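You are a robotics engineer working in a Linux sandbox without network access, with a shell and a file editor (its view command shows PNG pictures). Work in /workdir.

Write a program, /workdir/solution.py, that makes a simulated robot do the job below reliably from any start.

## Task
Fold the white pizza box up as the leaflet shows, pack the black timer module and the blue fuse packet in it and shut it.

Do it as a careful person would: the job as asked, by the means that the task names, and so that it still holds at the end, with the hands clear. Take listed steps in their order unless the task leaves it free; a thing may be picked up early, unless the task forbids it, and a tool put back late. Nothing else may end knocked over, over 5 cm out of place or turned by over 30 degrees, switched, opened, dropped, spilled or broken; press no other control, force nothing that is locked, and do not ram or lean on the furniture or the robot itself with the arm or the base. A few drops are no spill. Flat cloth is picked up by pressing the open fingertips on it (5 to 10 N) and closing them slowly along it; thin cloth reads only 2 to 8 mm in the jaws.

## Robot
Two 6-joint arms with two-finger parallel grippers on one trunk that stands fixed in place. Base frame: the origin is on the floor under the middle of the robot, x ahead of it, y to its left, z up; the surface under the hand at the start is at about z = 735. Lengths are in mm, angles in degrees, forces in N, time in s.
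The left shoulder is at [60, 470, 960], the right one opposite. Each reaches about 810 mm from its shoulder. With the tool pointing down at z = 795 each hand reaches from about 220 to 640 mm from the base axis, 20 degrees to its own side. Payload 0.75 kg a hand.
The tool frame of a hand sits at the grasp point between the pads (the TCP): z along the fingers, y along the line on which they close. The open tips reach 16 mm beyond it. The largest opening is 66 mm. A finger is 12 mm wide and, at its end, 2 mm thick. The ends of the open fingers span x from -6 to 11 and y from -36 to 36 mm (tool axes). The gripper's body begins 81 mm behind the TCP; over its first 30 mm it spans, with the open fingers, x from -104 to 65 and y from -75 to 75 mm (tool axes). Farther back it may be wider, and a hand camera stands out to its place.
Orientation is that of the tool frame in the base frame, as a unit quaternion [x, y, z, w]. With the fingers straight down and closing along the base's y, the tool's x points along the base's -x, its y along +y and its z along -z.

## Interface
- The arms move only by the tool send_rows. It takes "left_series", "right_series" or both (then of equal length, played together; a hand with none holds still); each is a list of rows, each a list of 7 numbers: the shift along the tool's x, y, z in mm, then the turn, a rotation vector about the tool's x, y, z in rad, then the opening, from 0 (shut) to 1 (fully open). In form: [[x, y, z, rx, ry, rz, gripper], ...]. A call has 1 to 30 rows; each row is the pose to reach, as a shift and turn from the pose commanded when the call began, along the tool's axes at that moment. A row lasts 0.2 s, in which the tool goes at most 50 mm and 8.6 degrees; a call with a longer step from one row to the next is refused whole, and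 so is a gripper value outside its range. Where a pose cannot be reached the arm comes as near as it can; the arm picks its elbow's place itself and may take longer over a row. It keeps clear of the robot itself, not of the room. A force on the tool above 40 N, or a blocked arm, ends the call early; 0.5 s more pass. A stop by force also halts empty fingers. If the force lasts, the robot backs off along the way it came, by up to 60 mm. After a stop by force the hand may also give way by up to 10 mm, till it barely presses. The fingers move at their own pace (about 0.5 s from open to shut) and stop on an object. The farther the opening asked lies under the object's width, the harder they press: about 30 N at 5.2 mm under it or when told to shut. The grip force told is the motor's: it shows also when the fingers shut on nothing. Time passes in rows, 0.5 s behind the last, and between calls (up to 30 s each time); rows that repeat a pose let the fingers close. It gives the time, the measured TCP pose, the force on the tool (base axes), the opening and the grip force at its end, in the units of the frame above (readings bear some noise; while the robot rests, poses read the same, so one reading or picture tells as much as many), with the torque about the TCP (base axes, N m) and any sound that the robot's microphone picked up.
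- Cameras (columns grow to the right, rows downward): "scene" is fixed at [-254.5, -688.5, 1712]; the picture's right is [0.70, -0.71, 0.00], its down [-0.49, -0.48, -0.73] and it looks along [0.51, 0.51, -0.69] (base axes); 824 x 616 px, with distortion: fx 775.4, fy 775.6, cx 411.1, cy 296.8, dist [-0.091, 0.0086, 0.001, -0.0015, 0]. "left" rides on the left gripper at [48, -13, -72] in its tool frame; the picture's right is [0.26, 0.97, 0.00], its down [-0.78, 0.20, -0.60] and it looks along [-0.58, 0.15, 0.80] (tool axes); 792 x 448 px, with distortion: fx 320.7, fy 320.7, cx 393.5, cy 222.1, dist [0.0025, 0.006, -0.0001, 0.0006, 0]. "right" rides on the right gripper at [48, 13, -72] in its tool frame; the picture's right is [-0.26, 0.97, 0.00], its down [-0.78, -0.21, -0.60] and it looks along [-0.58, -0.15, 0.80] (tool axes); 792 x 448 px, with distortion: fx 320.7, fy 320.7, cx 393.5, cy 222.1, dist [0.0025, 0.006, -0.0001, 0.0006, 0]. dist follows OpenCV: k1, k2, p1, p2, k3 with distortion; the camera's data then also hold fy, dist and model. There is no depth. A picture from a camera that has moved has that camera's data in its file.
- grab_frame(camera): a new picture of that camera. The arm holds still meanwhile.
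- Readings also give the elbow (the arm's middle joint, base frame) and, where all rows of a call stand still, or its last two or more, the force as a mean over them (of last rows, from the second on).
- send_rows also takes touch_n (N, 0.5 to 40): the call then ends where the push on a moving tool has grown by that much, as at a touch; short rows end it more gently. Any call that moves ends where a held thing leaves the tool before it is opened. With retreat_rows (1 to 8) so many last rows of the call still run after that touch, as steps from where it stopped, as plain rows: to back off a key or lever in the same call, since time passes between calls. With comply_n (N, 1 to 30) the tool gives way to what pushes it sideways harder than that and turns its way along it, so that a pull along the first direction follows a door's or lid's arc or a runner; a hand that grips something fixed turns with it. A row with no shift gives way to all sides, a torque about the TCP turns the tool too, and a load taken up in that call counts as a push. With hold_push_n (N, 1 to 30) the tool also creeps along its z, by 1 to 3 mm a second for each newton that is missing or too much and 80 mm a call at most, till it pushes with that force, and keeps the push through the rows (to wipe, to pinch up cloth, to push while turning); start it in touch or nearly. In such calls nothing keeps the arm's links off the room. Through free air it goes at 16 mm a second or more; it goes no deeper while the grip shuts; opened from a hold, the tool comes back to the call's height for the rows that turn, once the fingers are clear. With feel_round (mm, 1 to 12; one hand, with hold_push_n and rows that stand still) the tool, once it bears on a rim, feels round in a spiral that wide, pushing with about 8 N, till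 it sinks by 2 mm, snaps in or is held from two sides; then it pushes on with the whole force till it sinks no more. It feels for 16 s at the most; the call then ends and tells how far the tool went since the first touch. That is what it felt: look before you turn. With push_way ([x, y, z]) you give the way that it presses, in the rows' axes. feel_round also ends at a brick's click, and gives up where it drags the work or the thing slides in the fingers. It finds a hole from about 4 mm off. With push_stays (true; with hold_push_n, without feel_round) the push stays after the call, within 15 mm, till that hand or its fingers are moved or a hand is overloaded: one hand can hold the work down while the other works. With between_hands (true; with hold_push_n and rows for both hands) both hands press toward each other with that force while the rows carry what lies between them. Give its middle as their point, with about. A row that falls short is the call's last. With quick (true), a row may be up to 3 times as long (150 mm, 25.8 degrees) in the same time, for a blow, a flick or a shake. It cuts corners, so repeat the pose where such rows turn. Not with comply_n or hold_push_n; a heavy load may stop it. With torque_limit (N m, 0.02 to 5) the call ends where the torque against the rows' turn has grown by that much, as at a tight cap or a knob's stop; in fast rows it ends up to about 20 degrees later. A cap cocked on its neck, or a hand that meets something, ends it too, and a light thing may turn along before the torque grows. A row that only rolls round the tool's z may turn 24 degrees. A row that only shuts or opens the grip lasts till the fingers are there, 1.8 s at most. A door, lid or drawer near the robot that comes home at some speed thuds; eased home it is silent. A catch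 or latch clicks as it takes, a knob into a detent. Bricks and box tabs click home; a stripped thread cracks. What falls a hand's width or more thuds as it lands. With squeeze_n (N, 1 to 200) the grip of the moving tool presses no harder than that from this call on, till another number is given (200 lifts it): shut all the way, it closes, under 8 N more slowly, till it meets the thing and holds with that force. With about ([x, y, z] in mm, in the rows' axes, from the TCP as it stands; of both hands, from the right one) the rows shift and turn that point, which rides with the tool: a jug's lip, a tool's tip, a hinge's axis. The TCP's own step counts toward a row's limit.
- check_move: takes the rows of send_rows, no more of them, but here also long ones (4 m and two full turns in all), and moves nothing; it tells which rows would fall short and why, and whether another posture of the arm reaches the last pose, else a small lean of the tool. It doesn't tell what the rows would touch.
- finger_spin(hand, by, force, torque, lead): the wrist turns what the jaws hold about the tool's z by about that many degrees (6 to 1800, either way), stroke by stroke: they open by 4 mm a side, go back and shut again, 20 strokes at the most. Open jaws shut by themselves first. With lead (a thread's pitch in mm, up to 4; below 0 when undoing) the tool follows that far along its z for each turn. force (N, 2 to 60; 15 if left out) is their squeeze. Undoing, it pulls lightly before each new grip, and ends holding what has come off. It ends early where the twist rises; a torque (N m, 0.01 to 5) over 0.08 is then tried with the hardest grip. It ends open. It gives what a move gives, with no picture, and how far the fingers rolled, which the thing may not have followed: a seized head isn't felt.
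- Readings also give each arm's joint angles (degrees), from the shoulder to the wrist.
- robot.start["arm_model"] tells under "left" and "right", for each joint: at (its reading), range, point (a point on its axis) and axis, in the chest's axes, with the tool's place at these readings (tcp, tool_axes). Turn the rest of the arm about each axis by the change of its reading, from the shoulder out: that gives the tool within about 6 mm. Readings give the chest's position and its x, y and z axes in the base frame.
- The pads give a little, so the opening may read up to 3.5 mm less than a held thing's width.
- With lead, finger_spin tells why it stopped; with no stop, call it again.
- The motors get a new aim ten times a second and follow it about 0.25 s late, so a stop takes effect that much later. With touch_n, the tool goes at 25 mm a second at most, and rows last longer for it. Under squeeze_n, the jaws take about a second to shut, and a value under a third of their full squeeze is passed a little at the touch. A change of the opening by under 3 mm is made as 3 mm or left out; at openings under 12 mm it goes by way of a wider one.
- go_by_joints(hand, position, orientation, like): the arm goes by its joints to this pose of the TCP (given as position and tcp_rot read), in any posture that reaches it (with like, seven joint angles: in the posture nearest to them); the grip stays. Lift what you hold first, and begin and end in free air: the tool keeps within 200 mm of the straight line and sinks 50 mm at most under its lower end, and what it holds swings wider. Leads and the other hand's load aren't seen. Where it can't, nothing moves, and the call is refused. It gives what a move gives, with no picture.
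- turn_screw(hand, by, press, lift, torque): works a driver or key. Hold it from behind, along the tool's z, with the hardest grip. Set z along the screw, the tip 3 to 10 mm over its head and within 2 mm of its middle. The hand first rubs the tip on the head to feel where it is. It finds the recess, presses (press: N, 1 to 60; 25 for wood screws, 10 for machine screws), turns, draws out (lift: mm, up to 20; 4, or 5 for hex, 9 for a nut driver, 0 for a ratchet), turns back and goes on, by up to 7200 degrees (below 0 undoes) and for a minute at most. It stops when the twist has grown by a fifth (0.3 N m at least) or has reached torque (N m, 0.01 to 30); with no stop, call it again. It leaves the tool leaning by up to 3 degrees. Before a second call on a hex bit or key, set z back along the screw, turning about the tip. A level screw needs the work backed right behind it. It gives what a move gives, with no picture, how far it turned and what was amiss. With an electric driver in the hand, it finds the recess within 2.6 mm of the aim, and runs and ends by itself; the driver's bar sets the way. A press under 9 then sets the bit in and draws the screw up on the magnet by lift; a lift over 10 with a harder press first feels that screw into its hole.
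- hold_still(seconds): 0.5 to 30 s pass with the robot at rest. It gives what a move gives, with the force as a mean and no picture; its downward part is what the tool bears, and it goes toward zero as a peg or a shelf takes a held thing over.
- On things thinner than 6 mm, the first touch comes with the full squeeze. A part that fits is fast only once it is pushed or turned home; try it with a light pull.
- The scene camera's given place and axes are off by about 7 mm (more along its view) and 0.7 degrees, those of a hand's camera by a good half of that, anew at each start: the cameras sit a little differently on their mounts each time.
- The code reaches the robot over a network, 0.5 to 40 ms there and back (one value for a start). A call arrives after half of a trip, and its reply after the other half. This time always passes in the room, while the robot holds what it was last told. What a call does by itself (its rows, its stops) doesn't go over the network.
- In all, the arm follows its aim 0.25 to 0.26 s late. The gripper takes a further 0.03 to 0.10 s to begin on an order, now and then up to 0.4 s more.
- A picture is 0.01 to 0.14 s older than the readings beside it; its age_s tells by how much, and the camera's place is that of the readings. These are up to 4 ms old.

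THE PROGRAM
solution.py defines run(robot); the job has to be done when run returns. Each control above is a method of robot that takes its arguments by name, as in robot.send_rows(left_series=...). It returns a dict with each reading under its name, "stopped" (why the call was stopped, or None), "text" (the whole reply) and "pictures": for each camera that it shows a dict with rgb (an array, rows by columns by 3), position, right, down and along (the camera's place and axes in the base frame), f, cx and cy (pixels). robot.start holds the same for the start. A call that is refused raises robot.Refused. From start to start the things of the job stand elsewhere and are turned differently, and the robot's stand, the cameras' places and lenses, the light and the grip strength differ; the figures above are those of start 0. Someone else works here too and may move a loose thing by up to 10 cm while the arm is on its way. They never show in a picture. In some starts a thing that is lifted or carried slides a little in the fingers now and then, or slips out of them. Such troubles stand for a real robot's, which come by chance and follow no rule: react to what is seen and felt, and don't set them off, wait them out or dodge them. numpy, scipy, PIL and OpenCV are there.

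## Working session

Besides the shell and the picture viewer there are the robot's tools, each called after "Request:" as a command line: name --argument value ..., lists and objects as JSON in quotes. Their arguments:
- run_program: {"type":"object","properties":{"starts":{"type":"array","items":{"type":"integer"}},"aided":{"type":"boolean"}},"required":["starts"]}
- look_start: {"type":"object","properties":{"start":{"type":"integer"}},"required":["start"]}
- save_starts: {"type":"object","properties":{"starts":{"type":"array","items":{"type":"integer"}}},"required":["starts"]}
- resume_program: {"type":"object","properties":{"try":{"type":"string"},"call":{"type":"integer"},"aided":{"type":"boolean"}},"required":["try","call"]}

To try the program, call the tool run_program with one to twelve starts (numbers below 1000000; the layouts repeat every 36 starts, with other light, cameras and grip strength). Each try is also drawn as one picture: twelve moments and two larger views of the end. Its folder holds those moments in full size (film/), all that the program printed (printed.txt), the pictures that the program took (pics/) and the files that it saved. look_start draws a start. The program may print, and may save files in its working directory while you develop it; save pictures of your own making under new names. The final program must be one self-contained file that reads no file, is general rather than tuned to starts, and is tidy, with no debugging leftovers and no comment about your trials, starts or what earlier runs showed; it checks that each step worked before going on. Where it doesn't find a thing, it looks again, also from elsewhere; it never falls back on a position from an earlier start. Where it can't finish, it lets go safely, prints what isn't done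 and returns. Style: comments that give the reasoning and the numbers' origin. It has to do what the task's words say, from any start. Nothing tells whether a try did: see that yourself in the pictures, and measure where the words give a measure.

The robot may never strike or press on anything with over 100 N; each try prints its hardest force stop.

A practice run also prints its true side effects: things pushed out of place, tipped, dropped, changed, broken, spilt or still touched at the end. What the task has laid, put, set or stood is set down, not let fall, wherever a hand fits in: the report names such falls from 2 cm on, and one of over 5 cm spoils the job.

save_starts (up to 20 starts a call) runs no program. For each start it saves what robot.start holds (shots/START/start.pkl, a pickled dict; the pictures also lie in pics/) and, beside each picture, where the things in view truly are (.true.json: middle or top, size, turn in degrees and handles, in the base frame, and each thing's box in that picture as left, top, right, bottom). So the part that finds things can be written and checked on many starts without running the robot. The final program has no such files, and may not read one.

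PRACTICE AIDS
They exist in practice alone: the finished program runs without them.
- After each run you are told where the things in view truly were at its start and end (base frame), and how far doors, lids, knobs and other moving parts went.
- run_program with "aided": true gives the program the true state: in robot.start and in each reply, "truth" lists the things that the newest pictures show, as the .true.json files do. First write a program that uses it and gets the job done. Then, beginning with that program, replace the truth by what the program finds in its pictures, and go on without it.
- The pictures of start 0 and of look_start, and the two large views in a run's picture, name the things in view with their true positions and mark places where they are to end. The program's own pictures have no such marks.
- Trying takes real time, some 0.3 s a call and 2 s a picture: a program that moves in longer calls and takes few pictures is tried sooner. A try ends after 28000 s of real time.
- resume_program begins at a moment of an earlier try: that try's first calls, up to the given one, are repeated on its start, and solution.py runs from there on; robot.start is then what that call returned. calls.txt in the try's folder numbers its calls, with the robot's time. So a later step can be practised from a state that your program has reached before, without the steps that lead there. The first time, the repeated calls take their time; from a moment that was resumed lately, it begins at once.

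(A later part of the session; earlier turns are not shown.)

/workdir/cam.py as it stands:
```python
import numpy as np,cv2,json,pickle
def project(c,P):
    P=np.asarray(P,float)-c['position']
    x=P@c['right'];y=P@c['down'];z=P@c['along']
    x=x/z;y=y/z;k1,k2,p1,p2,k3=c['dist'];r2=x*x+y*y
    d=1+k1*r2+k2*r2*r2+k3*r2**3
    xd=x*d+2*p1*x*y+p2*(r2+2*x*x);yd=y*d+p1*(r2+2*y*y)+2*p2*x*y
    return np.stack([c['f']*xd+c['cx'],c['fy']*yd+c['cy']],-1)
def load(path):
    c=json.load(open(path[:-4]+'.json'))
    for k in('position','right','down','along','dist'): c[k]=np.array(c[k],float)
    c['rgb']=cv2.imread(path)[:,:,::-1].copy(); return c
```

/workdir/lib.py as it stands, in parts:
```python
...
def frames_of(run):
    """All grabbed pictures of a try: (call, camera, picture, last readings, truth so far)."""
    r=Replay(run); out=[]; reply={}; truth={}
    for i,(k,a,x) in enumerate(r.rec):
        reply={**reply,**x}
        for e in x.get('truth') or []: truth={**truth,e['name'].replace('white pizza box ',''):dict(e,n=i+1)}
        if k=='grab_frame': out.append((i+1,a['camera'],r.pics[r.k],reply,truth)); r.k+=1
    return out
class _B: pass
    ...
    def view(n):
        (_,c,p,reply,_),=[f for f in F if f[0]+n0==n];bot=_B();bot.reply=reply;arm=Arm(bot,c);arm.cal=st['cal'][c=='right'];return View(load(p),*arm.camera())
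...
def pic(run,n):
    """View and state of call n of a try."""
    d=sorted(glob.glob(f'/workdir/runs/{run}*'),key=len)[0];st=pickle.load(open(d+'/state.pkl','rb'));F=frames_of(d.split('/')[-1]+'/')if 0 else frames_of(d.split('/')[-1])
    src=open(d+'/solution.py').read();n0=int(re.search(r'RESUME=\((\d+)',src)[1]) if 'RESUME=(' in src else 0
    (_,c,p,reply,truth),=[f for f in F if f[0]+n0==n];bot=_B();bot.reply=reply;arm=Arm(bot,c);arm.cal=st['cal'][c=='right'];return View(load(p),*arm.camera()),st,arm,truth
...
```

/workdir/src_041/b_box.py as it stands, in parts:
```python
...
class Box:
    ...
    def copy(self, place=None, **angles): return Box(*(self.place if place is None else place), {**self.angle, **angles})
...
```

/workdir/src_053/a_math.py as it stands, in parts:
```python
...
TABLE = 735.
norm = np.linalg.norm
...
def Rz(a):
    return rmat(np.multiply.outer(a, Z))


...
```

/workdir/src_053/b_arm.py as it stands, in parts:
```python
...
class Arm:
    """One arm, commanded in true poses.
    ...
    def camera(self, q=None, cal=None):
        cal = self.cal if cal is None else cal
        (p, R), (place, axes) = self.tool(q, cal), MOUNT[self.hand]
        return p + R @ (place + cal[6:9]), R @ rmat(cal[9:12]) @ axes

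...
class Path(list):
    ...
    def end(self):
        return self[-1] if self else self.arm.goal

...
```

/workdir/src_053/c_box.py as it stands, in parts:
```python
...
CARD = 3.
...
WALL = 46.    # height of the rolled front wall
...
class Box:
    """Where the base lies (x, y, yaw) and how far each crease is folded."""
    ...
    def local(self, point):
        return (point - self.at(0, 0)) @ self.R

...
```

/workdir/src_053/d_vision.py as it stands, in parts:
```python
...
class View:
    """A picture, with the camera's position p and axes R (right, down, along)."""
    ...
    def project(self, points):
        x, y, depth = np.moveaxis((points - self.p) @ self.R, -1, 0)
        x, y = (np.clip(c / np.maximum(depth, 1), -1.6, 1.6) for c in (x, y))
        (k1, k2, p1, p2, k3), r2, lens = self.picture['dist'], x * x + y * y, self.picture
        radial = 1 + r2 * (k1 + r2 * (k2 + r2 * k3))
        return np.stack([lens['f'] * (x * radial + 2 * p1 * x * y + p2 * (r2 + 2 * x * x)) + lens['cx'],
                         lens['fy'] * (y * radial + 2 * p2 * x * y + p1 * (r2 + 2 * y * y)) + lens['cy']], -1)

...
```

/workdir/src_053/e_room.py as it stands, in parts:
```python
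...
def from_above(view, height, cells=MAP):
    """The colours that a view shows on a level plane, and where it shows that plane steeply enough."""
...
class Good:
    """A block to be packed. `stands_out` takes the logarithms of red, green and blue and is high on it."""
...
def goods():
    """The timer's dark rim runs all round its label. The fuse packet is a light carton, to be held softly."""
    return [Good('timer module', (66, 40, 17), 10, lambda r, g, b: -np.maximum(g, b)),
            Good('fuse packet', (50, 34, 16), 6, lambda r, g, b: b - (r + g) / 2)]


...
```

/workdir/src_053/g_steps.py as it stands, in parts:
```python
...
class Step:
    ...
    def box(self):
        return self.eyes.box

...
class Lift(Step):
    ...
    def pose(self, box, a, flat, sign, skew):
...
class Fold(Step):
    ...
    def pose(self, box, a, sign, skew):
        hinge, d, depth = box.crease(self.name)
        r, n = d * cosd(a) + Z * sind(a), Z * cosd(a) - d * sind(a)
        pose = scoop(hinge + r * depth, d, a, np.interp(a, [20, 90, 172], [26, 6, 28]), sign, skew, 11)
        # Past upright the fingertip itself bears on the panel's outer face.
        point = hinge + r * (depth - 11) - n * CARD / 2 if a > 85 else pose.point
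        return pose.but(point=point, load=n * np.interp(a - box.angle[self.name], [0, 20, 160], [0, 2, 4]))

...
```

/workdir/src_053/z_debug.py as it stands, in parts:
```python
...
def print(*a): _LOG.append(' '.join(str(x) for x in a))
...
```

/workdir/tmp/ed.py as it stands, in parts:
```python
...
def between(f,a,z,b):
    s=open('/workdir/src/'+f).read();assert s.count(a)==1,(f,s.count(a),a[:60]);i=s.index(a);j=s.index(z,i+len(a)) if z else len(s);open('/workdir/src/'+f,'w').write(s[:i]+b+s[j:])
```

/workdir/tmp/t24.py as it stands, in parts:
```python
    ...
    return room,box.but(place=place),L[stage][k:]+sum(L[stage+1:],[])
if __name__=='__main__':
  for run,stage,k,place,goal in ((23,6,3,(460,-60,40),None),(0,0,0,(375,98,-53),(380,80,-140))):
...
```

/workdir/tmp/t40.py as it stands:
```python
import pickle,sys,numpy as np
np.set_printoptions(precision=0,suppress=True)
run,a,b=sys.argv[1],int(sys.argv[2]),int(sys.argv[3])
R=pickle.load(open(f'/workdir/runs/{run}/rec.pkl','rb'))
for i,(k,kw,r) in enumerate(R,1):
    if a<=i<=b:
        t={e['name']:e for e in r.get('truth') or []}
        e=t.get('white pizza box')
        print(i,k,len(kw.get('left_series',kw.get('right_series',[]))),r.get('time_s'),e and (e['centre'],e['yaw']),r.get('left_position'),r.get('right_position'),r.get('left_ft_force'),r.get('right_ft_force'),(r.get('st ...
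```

```bash
cd /workdir; cat > tmp/t52.py <<'E'
import sys,pickle,glob,numpy as np
np.set_printoptions(precision=0,suppress=True,linewidth=200)
for d in sorted(glob.glob('runs/04[7-9]_*')+glob.glob('runs/05*_*')):
    try: rec=pickle.load(open(d+'/rec.pkl','rb'))
    except Exception: continue
    last={};pose=None;slid=[]
    for i,(k,kw,r) in enumerate(rec,1):
        if 'right_position' not in r: continue
        prev=pose;pose=(np.array(r['right_position']),r['right_grip_width'],r['right_grip_force'],r['right_tcp_rot'])
        for e in r.get('truth') or []:
            n=e['name']
            if n in('black timer module','blue fuse packet'):
                c=np.array(e['centre'],float)
                if n in last and prev:
                    m=c-last[n]
                    if np.linalg.norm(m[:2])>12 and 750<c[2]<754 and 750<last[n][2]<754:
                        print(d[5:],i,n[:11],last[n],m,prev[0]-last[n],pose[0]-last[n])
                    if prev[2]>3 and pose[2]>3 and np.linalg.norm(prev[0]-last[n])<40 and 30<prev[1]<42:
                        from scipy.spatial.transform import Rotation as Ro
                        a=Ro.from_quat(prev[3]).inv().apply(last[n]-prev[0]);b=Ro.from_quat(pose[3]).inv().apply(c-pose[0])
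                        if np.linalg.norm(a-b)>5: print('   slide',d[5:],i,n[:5],a,b,pose[1])
                last[n]=c
        if 'left the tool' in (r.get('stopped') or '') and prev and 30<prev[1]<42 and prev[2]>3: print('   left',d[5:],i,r['stopped'][:100])
E
python3 tmp/t52.py | cut -c1-200 | head -50; python3 tmp/t40.py 053_start54 256 285 | cut -c1-160
```

```text
   slide 051_start1 462 blue  [ 1.  1. 11.] [2. 6. 8.] 33.2
051_start28 453 black timer [ 369. -216.  752.] [-23.  -7.   0.] [85. 80. 24.] [-59. 150.  25.]
051_start28 453 blue fuse p [ 378. -296.  752.] [-13.  -4.   0.] [ 76. 160.  24.] [-68. 230.  25.]
   slide 051_start6 526 blue  [ 6.  1. 11.] [0. 3. 7.] 33.0
051_start8 152 black timer [ 412. -228.  752.] [ 18. -11.   0.] [-114. -142.  250.] [-114. -142.  250.]
051_start8 152 blue fuse p [ 490. -242.  752.] [ 17. -19.   0.] [-192. -128.  250.] [-192. -128.  250.]
   slide 052_start11 427 blue  [ 3.  2. 14.] [ 7.  5. 12.] 33.1
053_start58 552 black timer [ 482. -233.  752.] [-28. -12.   0.] [-17.  22.  91.] [-3. 15. 36.]
053_start58 557 black timer [ 462. -243.  752.] [16.  9.  0.] [26. 27. 28.] [28. 20. 28.]
053_start58 558 black timer [ 478. -234.  752.] [-18.  -5.   0.] [12. 11. 28.] [-3. 11. 78.]
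   slide 053_start58 609 blue  [6. 1. 7.] [12. -5. 10.] 33.4
   slide 053_start60 505 black [10.  4. 13.] [12. -5. 13.] 39.4
   slide 053_start60 565 blue  [14.  3. 13.] [15. -6. 13.] 33.3
   slide 053_start61 644 black [-5. -1. 10.] [ 7. -3.  9.] 39.6
   slide 053_start61 648 black [ 8. -2.  9.] [-4. -1.  9.] 39.6
   slide 053_start61 679 black [7. 1. 4.] [10. -3.  5.] 40.0
256 grab_frame 0 None ([385.0, -23.0, 737.0], -50.0) None None None None 
257 grab_frame 0 None ([385.0, -23.0, 737.0], -50.0) None None None None 
258 send_rows 11 600.9 ([385.0, -23.0, 737.0], -50.0) [309.2, 375.4, 999.4] [315.6, 38.7, 813.1] [2.7, -1.4, -0.1] [-1.3, -1.6, 1.0] 
259 grab_frame 0 None ([385.0, -23.0, 737.0], -50.0) None None None None 
260 send_rows 4 602.3 ([385.0, -23.0, 737.0], -50.0) [309.1, 375.5, 999.3] [327.3, 49.1, 777.4] [2.5, -1.5, 0.6] [-2.1, -4.2, 1.4] 
261 send_rows 1 603.0 ([385.0, -23.0, 737.0], -50.0) [309.0, 375.5, 999.3] [327.4, 49.5, 775.7] [2.5, 0.1, 0.0] [-1.5, -4.5, 1.1] 
262 send_rows 1 603.7 ([385.0, -23.0, 737.0], -50.0) [309.0, 375.6, 999.3] [327.5, 48.8, 775.8] [2.1, -0.5, 0.0] [1.6, 4.7, -1.7] 
263 send_rows 3 606.4 ([386.0, -24.0, 737.0], -50.0) [308.7, 375.8, 999.1] [327.7, 47.3, 774.7] [2.1, -0.7, 0.3] [1.4, 4.8, -0.5] 
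264 send_rows 28 612.5 ([382.0, -101.0, 737.0], 10.0) [308.6, 376.2, 998.9] [290.5, -116.8, 774.4] [2.1, -1.1, 0.1] [-1.3, -1.5, 2.8] 
265 send_rows 5 614.2 ([382.0, -101.0, 737.0], 10.0) [308.5, 376.3, 998.9] [292.6, -127.3, 817.9] [1.4, -0.2, -0.7] [2.3, 3.1, -1.8] 
266 send_rows 28 620.5 ([382.0, -101.0, 737.0], 10.0) [360.2, 128.4, 1020.3] [357.4, -198.9, 1022.2] [-1.7, 2.2, -1.3] [-0.1, -0.5, -2.1] 
267 grab_frame 0 None ([382.0, -101.0, 737.0], 10.0) None None None None 
268 grab_frame 0 None ([382.0, -101.0, 737.0], 10.0) None None None None 
269 send_rows 22 625.8 ([382.0, -101.0, 737.0], 10.0) [336.6, 137.6, 769.0] [289.1, -115.4, 804.0] [1.2, -0.9, 1.9] [1.0, 0.7, 2.0] 
270 grab_frame 0 None ([382.0, -101.0, 737.0], 10.0) None None None None 
271 send_rows 6 627.5 ([382.0, -101.0, 737.0], 10.0) [334.6, 138.9, 747.8] [288.8, -115.6, 803.8] [-2.7, 3.3, 21.7] [1.0, -0.7, 0.9] 
272 grab_frame 0 None ([382.0, -101.0, 737.0], 10.0) None None None None 
273 send_rows 4 628.9 ([382.0, -101.0, 737.0], 10.0) [334.6, 139.0, 747.8] [286.7, -96.3, 775.5] [-2.1, 2.6, 21.9] [-0.8, -1.3, 1.6] 
274 send_rows 3 632.2 ([382.0, -100.0, 737.0], 10.0) [334.6, 139.0, 747.8] [287.1, -95.3, 774.8] [-1.6, 1.5, 21.7] [-1.2, -2.5, 2.6] 
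275 send_rows 11 634.3 ([382.0, -100.0, 737.0], 10.0) [334.6, 139.1, 748.0] [284.0, -67.9, 845.8] [1.4, 0.5, 3.0] [0.4, 0.5, -0.2] stopped in row 6 (right hand)
276 go_by_joints 0 635.1 ([382.0, -101.0, 737.0], 10.0) [334.9, 138.8, 747.8] [284.0, -67.9, 845.8] [-0.9, 1.8, 22.0] [1.0, 1.4, -0.3] 
277 go_by_joints 0 635.9 ([382.0, -101.0, 737.0], 10.0) [334.9, 138.8, 747.8] [283.1, -64.0, 852.0] [-0.5, 0.9, 22.1] [-0.7, -2.7, 0.7] 
278 send_rows 5 637.4 ([382.0, -101.0, 737.0], 10.0) [334.9, 138.8, 747.8] [274.1, -19.2, 900.3] [-0.8, 0.4, 21.7] [-2.4, -4.3, 0.3] 
279 hold_still 0 640.9 ([382.0, -101.0, 737.0], 10.0) [334.9, 138.8, 747.8] [274.5, -18.9, 900.5] [-1.7, 1.3, 21.8] [-1.7, -4.6, -1.1] 
280 send_rows 5 642.5 ([382.0, -101.0, 737.0], 10.0) [334.9, 138.8, 747.8] [283.5, -73.9, 837.1] [-2.1, 2.6, 22.2] [2.0, 2.6, -0.9] 
281 send_rows 5 644.0 ([383.0, -101.0, 737.0], 10.0) [349.5, 168.7, 809.2] [283.1, -73.7, 837.2] [2.6, -2.1, -1.6] [2.7, 2.9, -2.4] 
282 send_rows 9 646.5 ([411.0, -95.0, 737.0], 10.0) [349.0, 169.2, 809.4] [289.5, -119.3, 813.5] [1.8, -2.2, -2.0] [2.1, 2.0, -2.5] 
283 send_rows 19 651.0 ([411.0, -95.0, 737.0], 10.0) [364.5, 198.2, 1022.0] [358.0, -199.7, 1022.6] [1.0, -0.3, -1.1] [0.5, 1.4, -1.1] 
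284 grab_frame 0 None ([411.0, -95.0, 737.0], 10.0) None None None None 
285 grab_frame 0 None ([411.0, -95.0, 737.0], 10.0) None None None None 
```

```bash
cd /workdir; ls runs/053_start54/pics | grep right.png | tr '\n' ' ' | cut -c900-1400; echo; python3 - <<'E'
from PIL import Image
import glob
def pick(run,n):
    fs=sorted(glob.glob(f'/workdir/runs/{run}/pics/*_right.png'),key=lambda f:int(f.split('/')[-1].split('_')[0]))
    return [f for f in fs if int(f.split('/')[-1].split('_')[0])>n][0]
fs=[pick('053_start54',465),pick('053_start56',514),pick('053_start58',617),pick('053_start58',550)]
print(fs)
im=Image.new('RGB',(1584,896))
for i,f in enumerate(fs): im.paste(Image.open(f),(792*(i%2),448*(i//2)))
im.save('/workdir/tmp/m.png')
E
grep -h "left the tool" runs/05[23]_*/log.txt | wc -l; for f in runs/05[23]_*/log.txt; do awk '/^STEP|^slide/{s=$1" "$2" "$3} /stopped\].*left the tool/{print (s ~ /^slide/ ? "slide" : s)}' $f; done | sort | uniq -c
```

```text
_right.png 504_right.png 517_right.png 520_right.png 522_right.png 524_right.png 526_right.png 528_right.png 530_right.png 532_right.png 534_right.png 536_right.png 539_right.png 542_right.png 544_right.png 546_right.png 549_right.png 551_right.png 553_right.png 555_right.png 557_right.png 559_right.png 562_right.png 565_right.png 567_right.png 569_right.png 571_right.png 573_right.png 575_right.png 577_right.png 579_right.png 581_right.png 584_right.png 587_right.png 597_right.png 600_right.png 

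['/workdir/runs/053_start54/pics/468_right.png', '/workdir/runs/053_start56/pics/515_right.png', '/workdir/runs/053_start58/pics/619_right.png', '/workdir/runs/053_start58/pics/552_right.png']
10
      9 STEP roll front
      1 STEP tip flap
```

View /workdir/tmp/m.png

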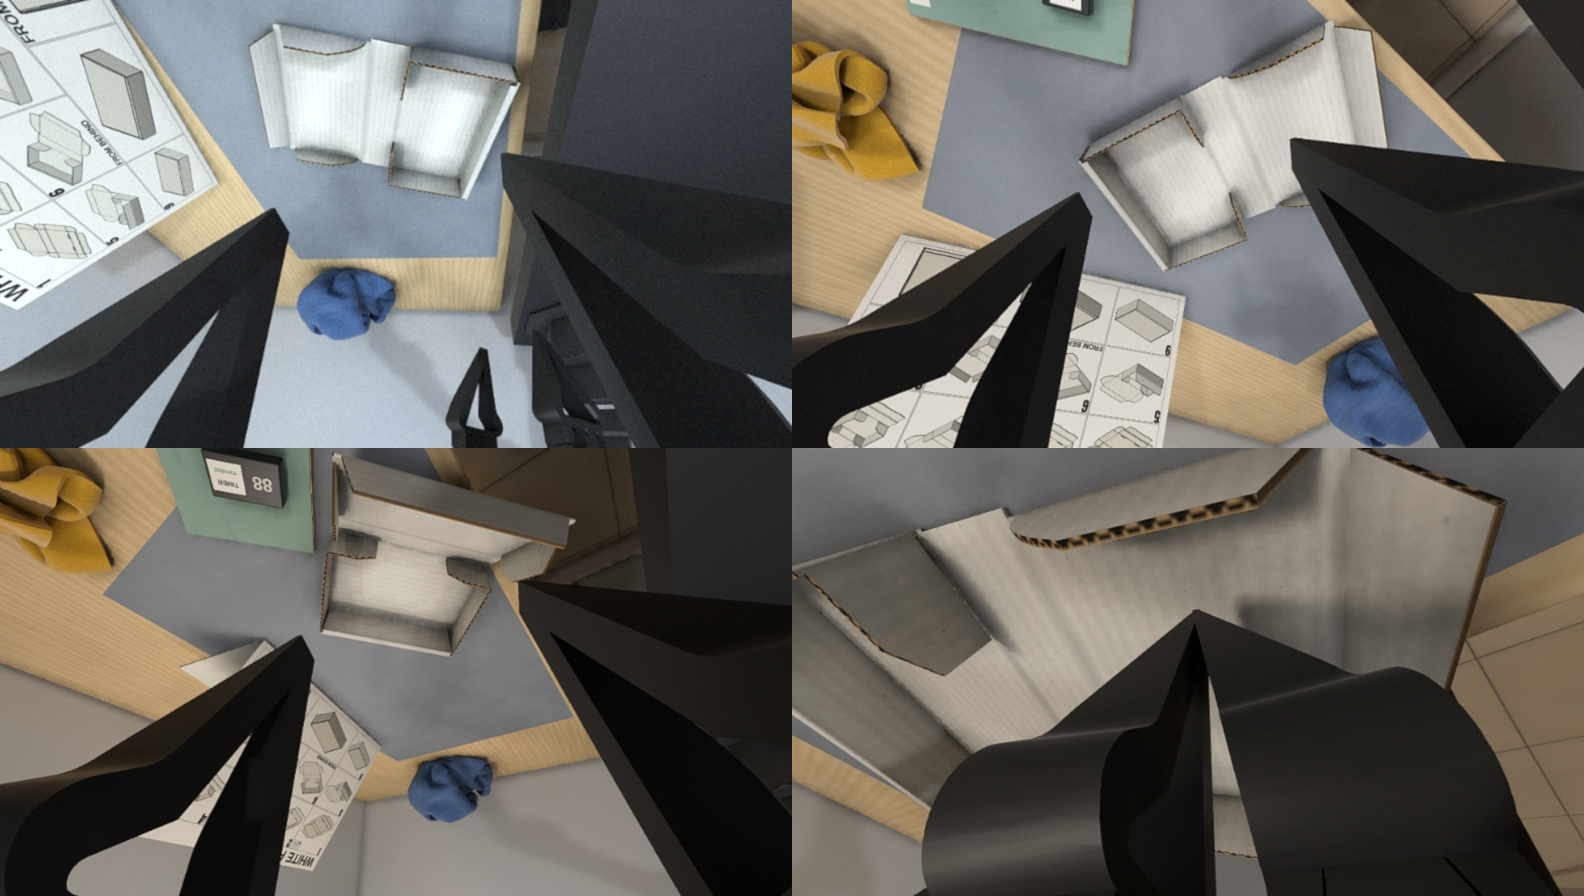

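```bash
cd /workdir; cat tmp/t42.py; cat py; ls tmp/*.py | tr '\n' ' '; cat tmp/t31.py | head -30; grep -n "def load" -A14 tmp/*.py | head -50
```

```text
from lib import *
ims=[]
for spec in sys.argv[1:]:
    run,n=spec.split(':');L=looks(run+'/'*0);views,box,result,t=L[int(n)]
    b=t.but(t.locked());c,e=agreement(views,b);print(spec,c.sum(),e.sum(),{NAMES[i]:(int(c[i]),int(e[i])) for i in range(len(NAMES)) if e[i]})
    b2=refine(views,b,{},(2.5,1.6));c,e=agreement(views,b2);print('   refined',c.sum(),e.sum(),b2.place-b.place,{n:round(b2.angle[n]-t.angle[n]) for n in NAMES if abs(b2.angle[n]-t.angle[n])>2})
    ims.append(np.hstack([draw(v,b2) for v in views]))
cv2.imwrite('/workdir/tmp/o.png',np.vstack(ims))
#!/bin/bash
cd /workdir; PYTHONPATH=/workdir:$PYTHONPATH exec python3 "$@"
tmp/e1.py tmp/e2.py tmp/e53.py tmp/ed.py tmp/exp_inject.py tmp/probe.py tmp/res.py tmp/t1.py tmp/t10.py tmp/t11.py tmp/t12.py tmp/t13.py tmp/t14.py tmp/t2.py tmp/t20.py tmp/t21.py tmp/t22.py tmp/t23.py tmp/t24.py tmp/t3.py tmp/t30.py tmp/t31.py tmp/t32.py tmp/t33.py tmp/t34.py tmp/t35.py tmp/t36.py tmp/t37.py tmp/t38.py tmp/t4.py tmp/t40.py tmp/t41.py tmp/t42.py tmp/t43.py tmp/t44.py tmp/t45.py tmp/t5.py tmp/t50.py tmp/t51.py tmp/t52.py tmp/t6.py tmp/t7.py tmp/t8.py tmp/t9.py from lib import *
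ims=[]
for a in sys.argv[1:]:
    run,n=a.split(':');v,st,arm,_=pic(run,int(n));place,angle,_=st['glances'][int(n)];b=Box(place,angle);ims.append(draw(v,b));print(a,arm.q,v.picture.get('age_s'),v.p)
while len(ims)%2: ims.append(ims[0]*0)
cv2.imwrite('tmp/o.png',np.vstack([np.hstack(ims[i:i+2]) for i in range(0,len(ims),2)]))
```

```bash
cd /workdir; sed -n 1,75p src/d_vision.py
```

```text
# ---------------------------------------------------------------- seeing the box
class View:
    """A picture, with the camera's position p and axes R (right, down, along)."""

    def __init__(self, picture, p=None, R=None):
        self.picture, self.rgb = picture, np.float32(picture['rgb'])
        self.p = np.array(picture['position'], float) if p is None else p
        self.R = np.column_stack([picture[axis] for axis in ('right', 'down', 'along')]) if R is None else R
        grey = cv2.GaussianBlur(self.rgb.mean(2), (0, 0), .6)
        self.white = max(np.percentile(grey, 98), 150)
        # Logarithms, so that an edge counts the same in shadow. Brown cut edges are darkest in blue.
        self.bright, self.blue = np.log(grey + 8), np.log(cv2.GaussianBlur(self.rgb[..., 2], (0, 0), .6) + 8)
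        # The robot is black and, unlike a cut edge or a slot, broad.
        robot = cv2.morphologyEx(np.uint8(grey < .3 * self.white), cv2.MORPH_OPEN, np.ones((9, 9), np.uint8))
        self.clear = 1 - cv2.dilate(robot, np.ones((11, 11), np.uint8))

    def move(self, change):
        self.p, self.R = self.p + change[:3], rmat(change[3:]) @ self.R

    def project(self, points):
        x, y, depth = np.moveaxis((points - self.p) @ self.R, -1, 0)
        x, y = (np.clip(c / np.maximum(depth, 1), -1.6, 1.6) for c in (x, y))
        (k1, k2, p1, p2, k3), r2, lens = self.picture['dist'], x * x + y * y, self.picture
        radial = 1 + r2 * (k1 + r2 * (k2 + r2 * k3))
        return np.stack([lens['f'] * (x * radial + 2 * p1 * x * y + p2 * (r2 + 2 * x * x)) + lens['cx'],
                         lens['fy'] * (y * radial + 2 * p2 * x * y + p1 * (r2 + 2 * y * y)) + lens['cy']], -1)

    def sees(self, pixels):
        return sample(self.clear, pixels, 0, 'constant') > 0


def sample(image, pixels, order=1, mode='nearest'):
    return map_coordinates(image, [pixels[..., 1], pixels[..., 0]], order=order, mode=mode)


def outline_points():
    """Points 6 mm apart along all outlines: panel, (u, v, 0), outward direction, and the panel whose
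    crease runs there (-1 on a cut edge)."""
    found = []
    for i, ring in [*enumerate(panel[3] for panel in PANELS.values()), *((0, slot) for slot in SLOTS)]:
        joined = [j for j in range(len(NAMES)) if i == PARENT[j] or j == PARENT[i]] if ring not in SLOTS else []
        for a, b in zip(np.array(ring), np.roll(ring, -1, 0)):
            out, count = unit(np.array([b[1] - a[1], a[0] - b[0]])), int(norm(b - a) / 6)
            for point in (a + (b - a) * (k + .5) / count for k in range(count)):
                crease = max((max(i, j) for j in joined if covers(NAMES[j], point + out)), default=-1)
                found.append((i, *point, 0, *out, 0, crease))
    found = np.array(found)
    return found[:, 0].astype(int), found[:, 1:4], found[:, 4:7], found[:, 7].astype(int)


EDGE_PANEL, EDGE_POINT, EDGE_OUT, EDGE_CREASE = outline_points()
CORNER = np.array([-140, -160])    # (u, v) of the first cell of the 1 mm masks of the panels
MASKS = np.array([cv2.fillPoly(np.zeros((420, 281), np.uint8), [np.int32(np.round(panel[3] - CORNER))], 1)
                  for panel in PANELS.values()], bool)


def card_on_ray(eye, points, R, t):
    """For every panel and point: how far behind the point the line of sight meets that panel (nan: nowhere)."""
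    eyes, rays = np.einsum('pi,pij->pj', eye - t, R), unit(points - eye) @ R
    far = -eyes[:, 2:] / np.where(np.abs(rays[..., 2]) < 1e-6, 1e-6, rays[..., 2])
    cell = np.clip(eyes[:, None, :2] + far[..., None] * rays[..., :2] - CORNER + .5, 0, [280, 419]).astype(int)
    met = MASKS[np.arange(len(R))[:, None], cell[..., 1], cell[..., 0]]
    return np.where(met, far - norm(points - eye, axis=1), np.nan)


class Edges:
    """The edges that a view should show of a box, and how the picture answers across each of them.

    A face that looks up is lit, so its border is a step from bright to darker. Of a steep panel the
    cut edge itself is seen, as a dark line.
    """

    def __init__(self, view, box, reach, panels=None):
```

```bash
cd /workdir; cat lib.py | head -50; cat > tmp/t53.py <<'E'
from lib import *
ims=[]
for a in sys.argv[1:]:
    run,n=a.split(':');n=int(n);rec=pickle.load(open(f'runs/{run}/rec.pkl','rb'))
    while rec[n-1][0]!='grab_frame' or rec[n-1][1]['camera']!='right': n+=1
    v=pic(run,n)[0];ims.append(np.uint8(v.rgb[...,::-1]));print(run,n,v.p)
while len(ims)%2: ims.append(ims[0]*0)
cv2.imwrite('tmp/o.png',np.vstack([np.hstack(ims[i:i+2]) for i in range(0,len(ims),2)]))
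E
./py tmp/t53.py 053_start54:466 053_start56:515 053_start58:618 053_start58:551
```

```text
import glob
exec(''.join(open(f).read() for f in sorted(glob.glob('/workdir/src/[a-y]_*.py'))))
import pickle,json,time,sys
np.set_printoptions(precision=1,suppress=True,linewidth=200)
from cam import load
def draw(view,box,k=1):
    im=cv2.resize(np.uint8(view.rgb)[...,::-1],None,fx=k,fy=k,interpolation=cv2.INTER_CUBIC);e=Edges(view,box,2)
    for p,c in zip(e.pixel,e.confirmed()): cv2.circle(im,tuple(np.int32(((p+.5)*k-.5)*16)),int(16*1.2),(0,200,0) if c else (0,0,255),-1,cv2.LINE_AA,4)
    return im
class Replay:
    """Plays back a recorded try, whatever the arguments."""
    class Refused(Exception): pass
    def __init__(s,run):
        s.dir=sorted(glob.glob(f'/workdir/runs/{run}*'),key=len)[0]; s.rec=pickle.load(open(s.dir+'/rec.pkl','rb')); s.i=0
        s.pics=[p for p in sorted(glob.glob(s.dir+'/pics/*.png'),key=lambda p:int(p.split('/')[-1].split('_')[0])) if not p.split('/')[-1].startswith('000')]; s.k=0
        s.start=dict(s.rec[0][2])
    def __getattr__(s,name):
        def f(**kw):
            while s.rec[s.i][0]!=name and (name=='grab_frame' or s.rec[s.i][0]!='grab_frame'): s.i+=1
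            k,a,r=s.rec[s.i]
            if k!=name: return dict(s.last)
            if name=='send_rows':
                while s.i+1<len(s.rec) and s.rec[s.i+1][0]=='send_rows': s.i+=1
                k,a,r=s.rec[s.i]
            s.i+=1; r=dict(r)
            if name=='grab_frame': r['pictures']={a['camera']:load(s.pics[s.k])}; s.k+=1
            else: s.last=r
            return r
        return f
def frames_of(run):
    """All grabbed pictures of a try: (call, camera, picture, last readings, truth so far)."""
    r=Replay(run); out=[]; reply={}; truth={}
    for i,(k,a,x) in enumerate(r.rec):
        reply={**reply,**x}
        for e in x.get('truth') or []: truth={**truth,e['name'].replace('white pizza box ',''):dict(e,n=i+1)}
        if k=='grab_frame': out.append((i+1,a['camera'],r.pics[r.k],reply,truth)); r.k+=1
    return out
class _B: pass
def looks(run):
    """{call: (views, last box, result, true box)} for each look of a try."""
    d=sorted(glob.glob(f'/workdir/runs/{run}*'))[0];st=pickle.load(open(d+'/state.pkl','rb'));F=frames_of(run);out={}
    n0=min(st['marks']) if not F or F[0][0]<min(st['marks']) and 'RESUME=(' in open(d+'/solution.py').read() else 0
    n0=int(re.search(r'RESUME=\((\d+)',open(d+'/solution.py').read())[1]) if n0 else 0
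    def view(n):
        (_,c,p,reply,_),=[f for f in F if f[0]+n0==n];bot=_B();bot.reply=reply;arm=Arm(bot,c);arm.cal=st['cal'][c=='right'];return View(load(p),*arm.camera())
    for n,(place,angle,result,stage) in st['marks'].items():
        try: out[n]=([view(n+1),view(n+2)],Box(place,angle),result,Box(*st['truth'][n]) if n in st.get('truth',{}) else None)
        except ValueError: pass
    return out
def pic(run,n):
053_start54 468 [ 254.5 -171.1  958.7]
053_start56 517 [ 273.5 -165.4  969. ]
053_start58 621 [ 316.  -177.7  966.6]
053_start58 551 [ 417.1 -171.   895. ]
```

View /workdir/tmp/o.png

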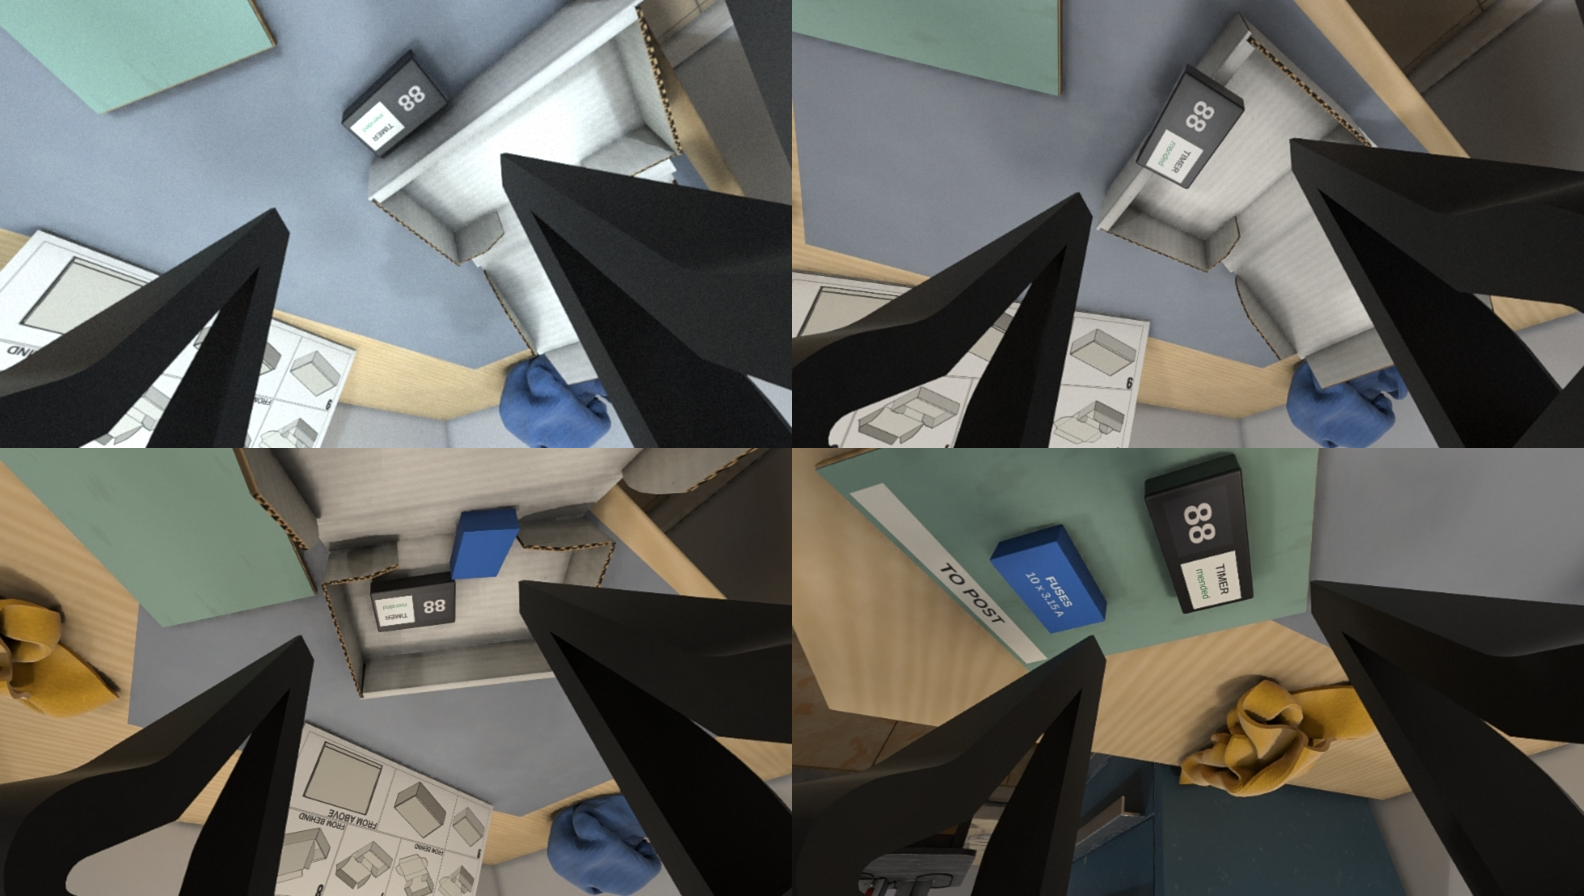

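```bash
cd /workdir
cat tmp/ed.py; sed -n 50,70p lib.py; cat > tmp/e54.py <<'E'
from ed import *
between('e_room','''class Good:''','''def goods():''','''class Good:
    """A block to be packed. `stands_out` takes the logarithms of red, green and blue and is high on it."""
    NEARBY = np.stack(np.meshgrid(*[np.arange(-180., 181)] * 2, indexing='ij'), -1)
    PLANE = 14.    # the height at which pictures are searched, about that of the blocks' middles

    def __init__(self, name, size, squeeze, stands_out):
        self.name, self.size, self.squeeze, self.stands_out = name, np.array(size, float), squeeze, stands_out
        self.foot = self.yaw = None

    def corners(self, foot, yaw):
        return foot + np.array(list(product((-.5, .5), (-.5, .5), (0, 1)))) * self.size @ Rz(yaw).T

    def fit(self, eye, patch, floor):
        """Misfit, foot and yaw of the block that stands on this floor and, seen from `eye`, covers a patch."""
        centre, sides, yaw = cv2.minAreaRect(patch)
        foot, yaw = np.append(centre, TABLE + floor), yaw + 90 * (sides[1] > sides[0])
        turn = Rz(yaw)[:2, :2]
        for _ in range(4):
            rays = self.corners(foot, yaw) - eye
            shown = np.float32(eye + rays * (TABLE + self.PLANE - eye[2]) / rays[:, 2:])[:, :2]
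            low, high = (end(patch @ turn, 0) - end(shown @ turn, 0) for end in (np.min, np.max))
            foot[:2] += turn @ (low + high) / 2
        filled = np.divide(*(cv2.contourArea(cv2.convexHull(x.copy())) for x in (patch, shown)))
        return norm(high - low) + 25 * abs(1 - filled), foot, yaw

    def find(self, view, near, box):
        """Whichever threshold gives a patch of just the block's outline has found it."""
        cells, found = near[:2] + self.NEARBY, []
        colour, inside, _ = from_above(view, self.PLANE, cells)
        red, green, blue = np.moveaxis(np.log(colour + 8), -1, 0)
        measure = np.where(inside, self.stands_out(red, green, blue), -6)
        for level in np.arange(np.median(measure), measure.max(), .06):
            for ring in cv2.findContours(np.uint8(measure > level), cv2.RETR_EXTERNAL, cv2.CHAIN_APPROX_NONE)[0]:
                if .4 < cv2.contourArea(ring) / self.size[:2].prod() < 2.5:
                    patch = np.float32(cells[ring[:, 0, 1], ring[:, 0, 0]])
                    # It stands on the box's floor, on the 9 mm board if there is green around it, or on the table.
                    around = inside & (np.abs(norm(cells - patch.mean(0), axis=-1) - 45) < 4)
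                    beyond = (np.abs(box.local(np.append(patch.mean(0), 0))[:2]) - [90, 60]).max()
                    floor = CARD if beyond < 0 else 9. * (((2 * green - red - blue)[around] > .14).sum() > .3 * around.sum())
                    # One that has slipped from the fingers may also lie on a wall.
                    found += [self.fit(view.p, patch, h) for h in (floor, WALL)[:1 + (abs(beyond) < 30)]]
        misfit, foot, yaw = min(found, key=lambda fit: fit[0], default=(np.inf, None, None))
        print('    find', self.name, round(misfit, 1), foot, yaw)
        self.misfit = misfit
        if misfit < 9:
            self.foot, self.yaw = foot, yaw
        return misfit < 9


''')
E
cd tmp && python3 e54.py; cd ..; cat > tmp/t54.py <<'E'
from lib import *
import builtins
from multiprocessing import Pool
print=lambda *a:None
def one(d):
    run=d.split('/')[-1];st=pickle.load(open(d+'/state.pkl','rb'));F=frames_of(run+'/'*0) ;out=[]
    if 'g' not in st: return out
    a,b=[Box(p) for p in st['g']]
    marks=sorted(n for n,m in st['marks'].items() if m[3]>=6)
    for n,c,p,reply,truth in F:
        if c!='right' or not marks or n<marks[0] or n-2 in st['marks'] or n in st.get('glances',{}): continue
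        m=max(k for k in st['marks'] if k<n)
        if st['marks'][m][3] not in (6,7): continue
        bot=_B();bot.reply=reply;arm=Arm(bot,c);arm.cal=st['cal'][1];v=View(load(p),*arm.camera());box=Box(*st['truth'][m])
        for g,name in zip(goods(),('black timer module','blue fuse packet')):
            e=truth[name];t=b.origin+b.R@a.R.T@(np.array(e['centre'],float)-a.origin)
            px=v.project(g.corners(t-Z*8,e['yaw']))
            vis=(px>0).all() and (px<[792,448]).all()
            ok=g.find(v,t+[20,-15,0],box)
            out.append((run,n,name[:5],bool(vis),round(float(g.misfit),1),None if not ok else np.round(g.foot+Z*g.size[2]/2-t,1),round(float(v.p[2]-735)),np.round(box.local(t))))
    return out
if __name__=='__main__':
    with Pool(2) as P: R=sum(P.map(one,sorted(glob.glob('/workdir/runs/05[23]_*'))),[])
    pickle.dump(R,open('tmp/t54.pkl','wb'))
    for nm in('black','blue '):
        r=[x for x in R if x[2]==nm];ok=[x for x in r if x[5] is not None];E=np.array([x[5] for x in ok])
        builtins.print(nm,len(r),'found',len(ok),'misfit pct',np.percentile([x[4] for x in ok],[50,90]),'err pct',np.percentile(norm(E[:,:2],axis=1),[50,90,99]))
    for x in R:
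        if x[5] is not None and norm(x[5])>6: builtins.print('WRONG',*x)
    builtins.print([ (x[0][9:],x[1],x[2][:3],x[4]) for x in R if x[5] is None and x[3] and x[4]<16][:60])
E
OMP_NUM_THREADS=1 ./py tmp/t54.py 2>&1 | tail -50 | cut -c1-1500
```

```text
def sub(f,a,b):
    s=open('/workdir/src/'+f).read();assert s.count(a)==1,(f,s.count(a),a[:60]);open('/workdir/src/'+f,'w').write(s.replace(a,b))
def between(f,a,z,b):
    s=open('/workdir/src/'+f).read();assert s.count(a)==1,(f,s.count(a),a[:60]);i=s.index(a);j=s.index(z,i+len(a)) if z else len(s);open('/workdir/src/'+f,'w').write(s[:i]+b+s[j:])
def pic(run,n):
    """View and state of call n of a try."""
    d=sorted(glob.glob(f'/workdir/runs/{run}*'),key=len)[0];st=pickle.load(open(d+'/state.pkl','rb'));F=frames_of(d.split('/')[-1]+'/')if 0 else frames_of(d.split('/')[-1])
    src=open(d+'/solution.py').read();n0=int(re.search(r'RESUME=\((\d+)',src)[1]) if 'RESUME=(' in src else 0
    (_,c,p,reply,truth),=[f for f in F if f[0]+n0==n];bot=_B();bot.reply=reply;arm=Arm(bot,c);arm.cal=st['cal'][c=='right'];return View(load(p),*arm.camera()),st,arm,truth
TN={'white pizza box':('base',0,0),'front wall':('front',0,-83.2),'wall top':('top',0,-108.2),'inner wall':('inner',0,-132.5),'back wall':('back',0,83.3),'lid':('lid',0,161.3),'lid flap':('flap',0,234.9)}
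for w,s,t in(('left',-1,'-'),('right',1,'+')):
    TN.update({w+' side':('side'+t,s*113.2,0),w+' front ear':('front ear'+t,s*113,-85.3),w+' back ear':('back ear'+t,s*113,82.6),w+' lid wing':('wing'+t,s*102.7,164)})
def truth_box(T,st):
    last=max(e['n'] for e in T.values());b=T['white pizza box']
    box=Box((*b['centre'][:2],b['yaw']),{TN[n][0]:e['now'] for n,e in T.items() if n in TN and 'now' in e})
    use=[n for n,e in T.items() if n in TN and e['n']>=last-1]
    def res(x):
        R,t=box.but(place=x).frames();return np.concatenate([(t[NAMES.index(TN[n][0])]+R[NAMES.index(TN[n][0])]@[*TN[n][1:],0]-T[n]['centre'])[:2] for n in use]+[(x-box.place)*.05])
    t=box.but(place=least_squares(res,box.place,loss='soft_l1').x);a,b=[Box(p) for p in st['g']]
    return t.but(place=[*(b.origin+b.R@a.R.T@(t.origin-a.origin))[:2],wrap(t.place[2]+b.place[2]-a.place[2])])
def all_glances(run):
    d=sorted(glob.glob(f'/workdir/runs/{run}*'),key=len)[0];st=pickle.load(open(d+'/state.pkl','rb'))
    for n,c,p,reply,T in frames_of(run):
        if n in st['glances']:
            bot=_B();bot.reply=reply;arm=Arm(bot,c);arm.cal=st['cal'][c=='right'];place,angle,loose=st['glances'][n]
multiprocessing.pool.RemoteTraceback: 
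"""
Traceback (most recent call last):
  File "/workdir/tmp/t54.py", line 14, in one
    bot=_B();bot.reply=reply;arm=Arm(bot,c);arm.cal=st['cal'][1];v=View(load(p),*arm.camera());box=Box(*st['truth'][m])
        ^^
NameError: name '_B' is not defined
"""

The above exception was the direct cause of the following exception:

Traceback (most recent call last):
  File "/workdir/tmp/t54.py", line 23, in <module>
    with Pool(2) as P: R=sum(P.map(one,sorted(glob.glob('/workdir/runs/05[23]_*'))),[])
                             ~~~~~^^^^^^^^^^^^^^^^^^^^^^^^^^^^^^^^^^^^^^^^^^^^^^^^^
NameError: name '_B' is not definedTraceback (most recent call last):
  File "/workdir/tmp/e54.py", line 2, in <module>
    between('e_room','''class Good:''','''def goods():''','''class Good:
    ~~~~~~~^^^^^^^^^^^^^^^^^^^^^^^^^^^^^^^^^^^^^^^^^^^^^^^^^^^^^^^^^^^^^
        """A block to be packed. `stands_out` takes the logarithms of red, green and blue and is high on it."""
        ^^^^^^^^^^^^^^^^^^^^^^^^^^^^^^^^^^^^^^^^^^^^^^^^^^^^^^^^^^^^^^^^^^^^^^^^^^^^^^^^^^^^^^^^^^^^^^^^^^^^^^^
    ...<46 lines>...
    
    
    ''')
    ^^^^
  File "/workdir/tmp/ed.py", line 4, in between
    s=open('/workdir/src/'+f).read();assert s.count(a)==1,(f,s.count(a),a[:60]);i=s.index(a);j=s.index(z,i+len(a)) if z else len(s);open('/workdir/src/'+f,'w').write(s[:i]+b+s[j:])
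      ~~~~^^^^^^^^^^^^^^^^^^^
FileNotFoundError: [Errno 2] No such file or directory: '/workdir/src/e_room'
```

```bash
cd /workdir; sed -i "s/between('e_room',/between('e_room.py',/" tmp/e54.py; (cd tmp && python3 e54.py); sed -i 's/^import builtins/import builtins,lib\nfrom lib import _B\nlib.print=lambda *a:None/' tmp/t54.py; OMP_NUM_THREADS=1 ./py tmp/t54.py 2>&1 | tail -50 | cut -c1-1800
```

```text
black 295 found 108 misfit pct [3.3 7.7] err pct [  2.3   9.3 169.1]
blue  295 found 166 misfit pct [0.8 3.5] err pct [0.8 2.1 9.8]
WRONG 052_start12 549 black True 6.3 [  19.6 -169.2    6.5] 239 [-35.   9.  11.]
WRONG 052_start7 506 black False 7.7 [ 61.4 139.1  -2.5] 181 [-32.   5.  11.]
WRONG 053_start51 533 black False 2.2 [  2.5  73.1 -64.5] 229 [-194.  115.   73.]
WRONG 053_start51 535 black False 1.6 [  5.5  70.5 -64.5] 150 [-194.  115.   73.]
WRONG 053_start52 496 black True 6.8 [ 74.2 -43.9   0.5] 242 [  -6. -164.   17.]
WRONG 053_start52 538 black True 3.2 [0.5 9.4 0.5] 242 [-33.   7.  11.]
WRONG 053_start54 468 black True 7.1 [-24.  -10.8  46.5] 224 [ 42. -89.   8.]
WRONG 053_start54 490 black True 8.9 [-24.6 -11.   46.5] 225 [ 42. -89.   8.]
WRONG 053_start54 500 black True 8.3 [-24.5 -17.3  46.5] 224 [ 42. -89.   8.]
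WRONG 053_start54 512 black True 8.4 [-24.2 -11.1  46.5] 224 [ 42. -89.   8.]
WRONG 053_start55 543 black True 5.1 [-0.1  2.2 -8.5] 169 [ 58. -98.  17.]
WRONG 053_start55 563 blue  False 5.8 [-4.2 11.   0. ] 232 [  79. -174.   17.]
WRONG 053_start57 583 blue  True 3.5 [-2.4  3.2 -5. ] 155 [ 58. -93.  13.]
WRONG 053_start58 568 black True 5.5 [-7.5 -5.5  0.5] 232 [-174.  101.   17.]
WRONG 053_start58 621 blue  True 7.0 [  1.6   6.2 -10. ] 232 [16. 57. 21.]
WRONG 053_start58 625 blue  False 8.5 [-30.  136.4 -13. ] 232 [16. 57. 21.]
WRONG 053_start58 631 blue  True 6.4 [ -0.3   6.2 -10. ] 231 [16. 57. 21.]
WRONG 053_start58 645 blue  True 7.3 [  2.3   5.4 -10. ] 231 [16. 57. 21.]
WRONG 053_start58 647 blue  False 8.3 [  4.1   7.7 -10. ] 231 [16. 57. 21.]
WRONG 053_start58 655 blue  True 6.7 [ -0.4   6.4 -10. ] 230 [16. 57. 21.]
WRONG 053_start58 657 blue  True 4.0 [  2.3  -1.4 -10. ] 173 [16. 57. 21.]
WRONG 053_start58 676 black True 8.2 [-6.2 -4.6  0.5] 232 [-36.  11.  11.]
WRONG 053_start58 676 blue  True 5.4 [ 2.4  3.5 -9. ] 232 [14. 56. 20.]
WRONG 053_start58 678 blue  True 4.0 [ 1.5  0.1 -9. ] 173 [14. 56. 20.]
WRONG 053_start60 497 black True 3.2 [ 0.9  1.4 -7.5] 184 [  -7. -162.   16.]
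WRONG 053_start60 595 black True 8.0 [ 108.8 -160.8   -2.5] 188 [-29.  13.  11.]
WRONG 053_start61 608 black True 2.4 [-2.   0.6 -8.5] 181 [   8. -183.   17.]
WRONG 053_start61 630 black True 1.8 [ 1.6 -0.6 -6.5] 235 [   0. -163.   15.]
WRONG 053_start61 636 black True 1.6 [ 2.2 -0.8 -6.5] 233 [   0. -163.   15.]
WRONG 053_start61 667 black True 2.7 [ 1.3  1.1 -6.5] 235 [  36. -200.   15.]
WRONG 053_start61 669 black True 2.8 [-3.2  0.3 -6.5] 154 [  36. -200.   15.]
[('7', 470, 'bla', 14.8), ('51', 531, 'bla', 10.1), ('51', 584, 'bla', 12.7), ('52', 561, 'bla', 9.4), ('54', 478, 'bla', 9.2), ('54', 522, 'bla', 9.9), ('54', 548, 'bla', 10.2), ('54', 552, 'bla', 10.0), ('54', 556, 'bla', 12.0), ('54', 572, 'bla', 10.0), ('54', 576, 'bla', 9.6), ('54', 580, 'bla', 11.9), ('54', 596, 'bla', 11.4), ('54', 600, 'bla', 10.1), ('54', 604, 'bla', 15.8), ('56', 539, 'bla', 15.7), ('56', 545, 'bla', 14.8), ('56', 561, 'bla', 10.3), ('56', 583, 'bla', 15.7), ('56', 589, 'bla', 14.8), ('56', 605, 'bla', 12.4), ('56', 627, 'bla', 15.1), ('58', 566, 'bla', 11.4), ('58', 600, 'bla', 12.7), ('58', 621, 'bla', 12.5), ('58', 627, 'bla', 13.4), ('58', 631, 'bla', 10.6), ('58', 645, 'bla', 9.4), ('58', 647, 'bla', 10.8), ('58', 651, 'bla', 13.7), ('58', 655, 'bla', 10.7), ('58', 657, 'bla', 13.9), ('58', 678, 'bla', 12.2), ('61', 604, 'bla', 9.5)]
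```

```bash
cd /workdir; cat > tmp/t55.py <<'E'
from lib import *
ims=[]
for a in sys.argv[1:]:
    run,n=a.split(':');n=int(n);v,st,arm,truth=pic(run,n);A,B=[Box(p) for p in st['g']]
    e=truth['black timer module'];t=B.origin+B.R@A.R.T@(np.array(e['centre'],float)-A.origin)
    col,inside,clear=from_above(v,14,t[:2]+Good.NEARBY[100:261,100:261]);im=cv2.resize(np.uint8(np.clip(255*(col/255)**.6,0,255))[...,::-1],None,fx=2.4,fy=2.4,interpolation=cv2.INTER_CUBIC)
    g=goods()[0];m=max(k for k in st['marks'] if k<n)
    if g.find(v,t,Box(*st['truth'][m])):
        r=g.corners(g.foot,g.yaw)-v.p;s=(v.p+r*(749-v.p[2])/r[:,2:])[:,:2]-t[:2]+80.5
        cv2.polylines(im,[np.int32(cv2.convexHull(np.float32(s[:,::-1]*2.4)))],True,(0,0,255),1)
    cv2.putText(im,a[9:]+' %.1f'%g.misfit,(5,20),0,.6,(0,255,255),2);ims.append(im)
while len(ims)%4: ims.append(ims[0]*0)
cv2.imwrite('tmp/o.png',np.vstack([np.hstack(ims[i:i+4]) for i in range(0,len(ims),4)]))
E
./py tmp/t55.py 052_start12:549 053_start52:538 053_start58:568 053_start54:468 053_start56:517 053_start52:496 053_start58:566 052_start7:470 >/dev/null
```

```text
(no output)
```

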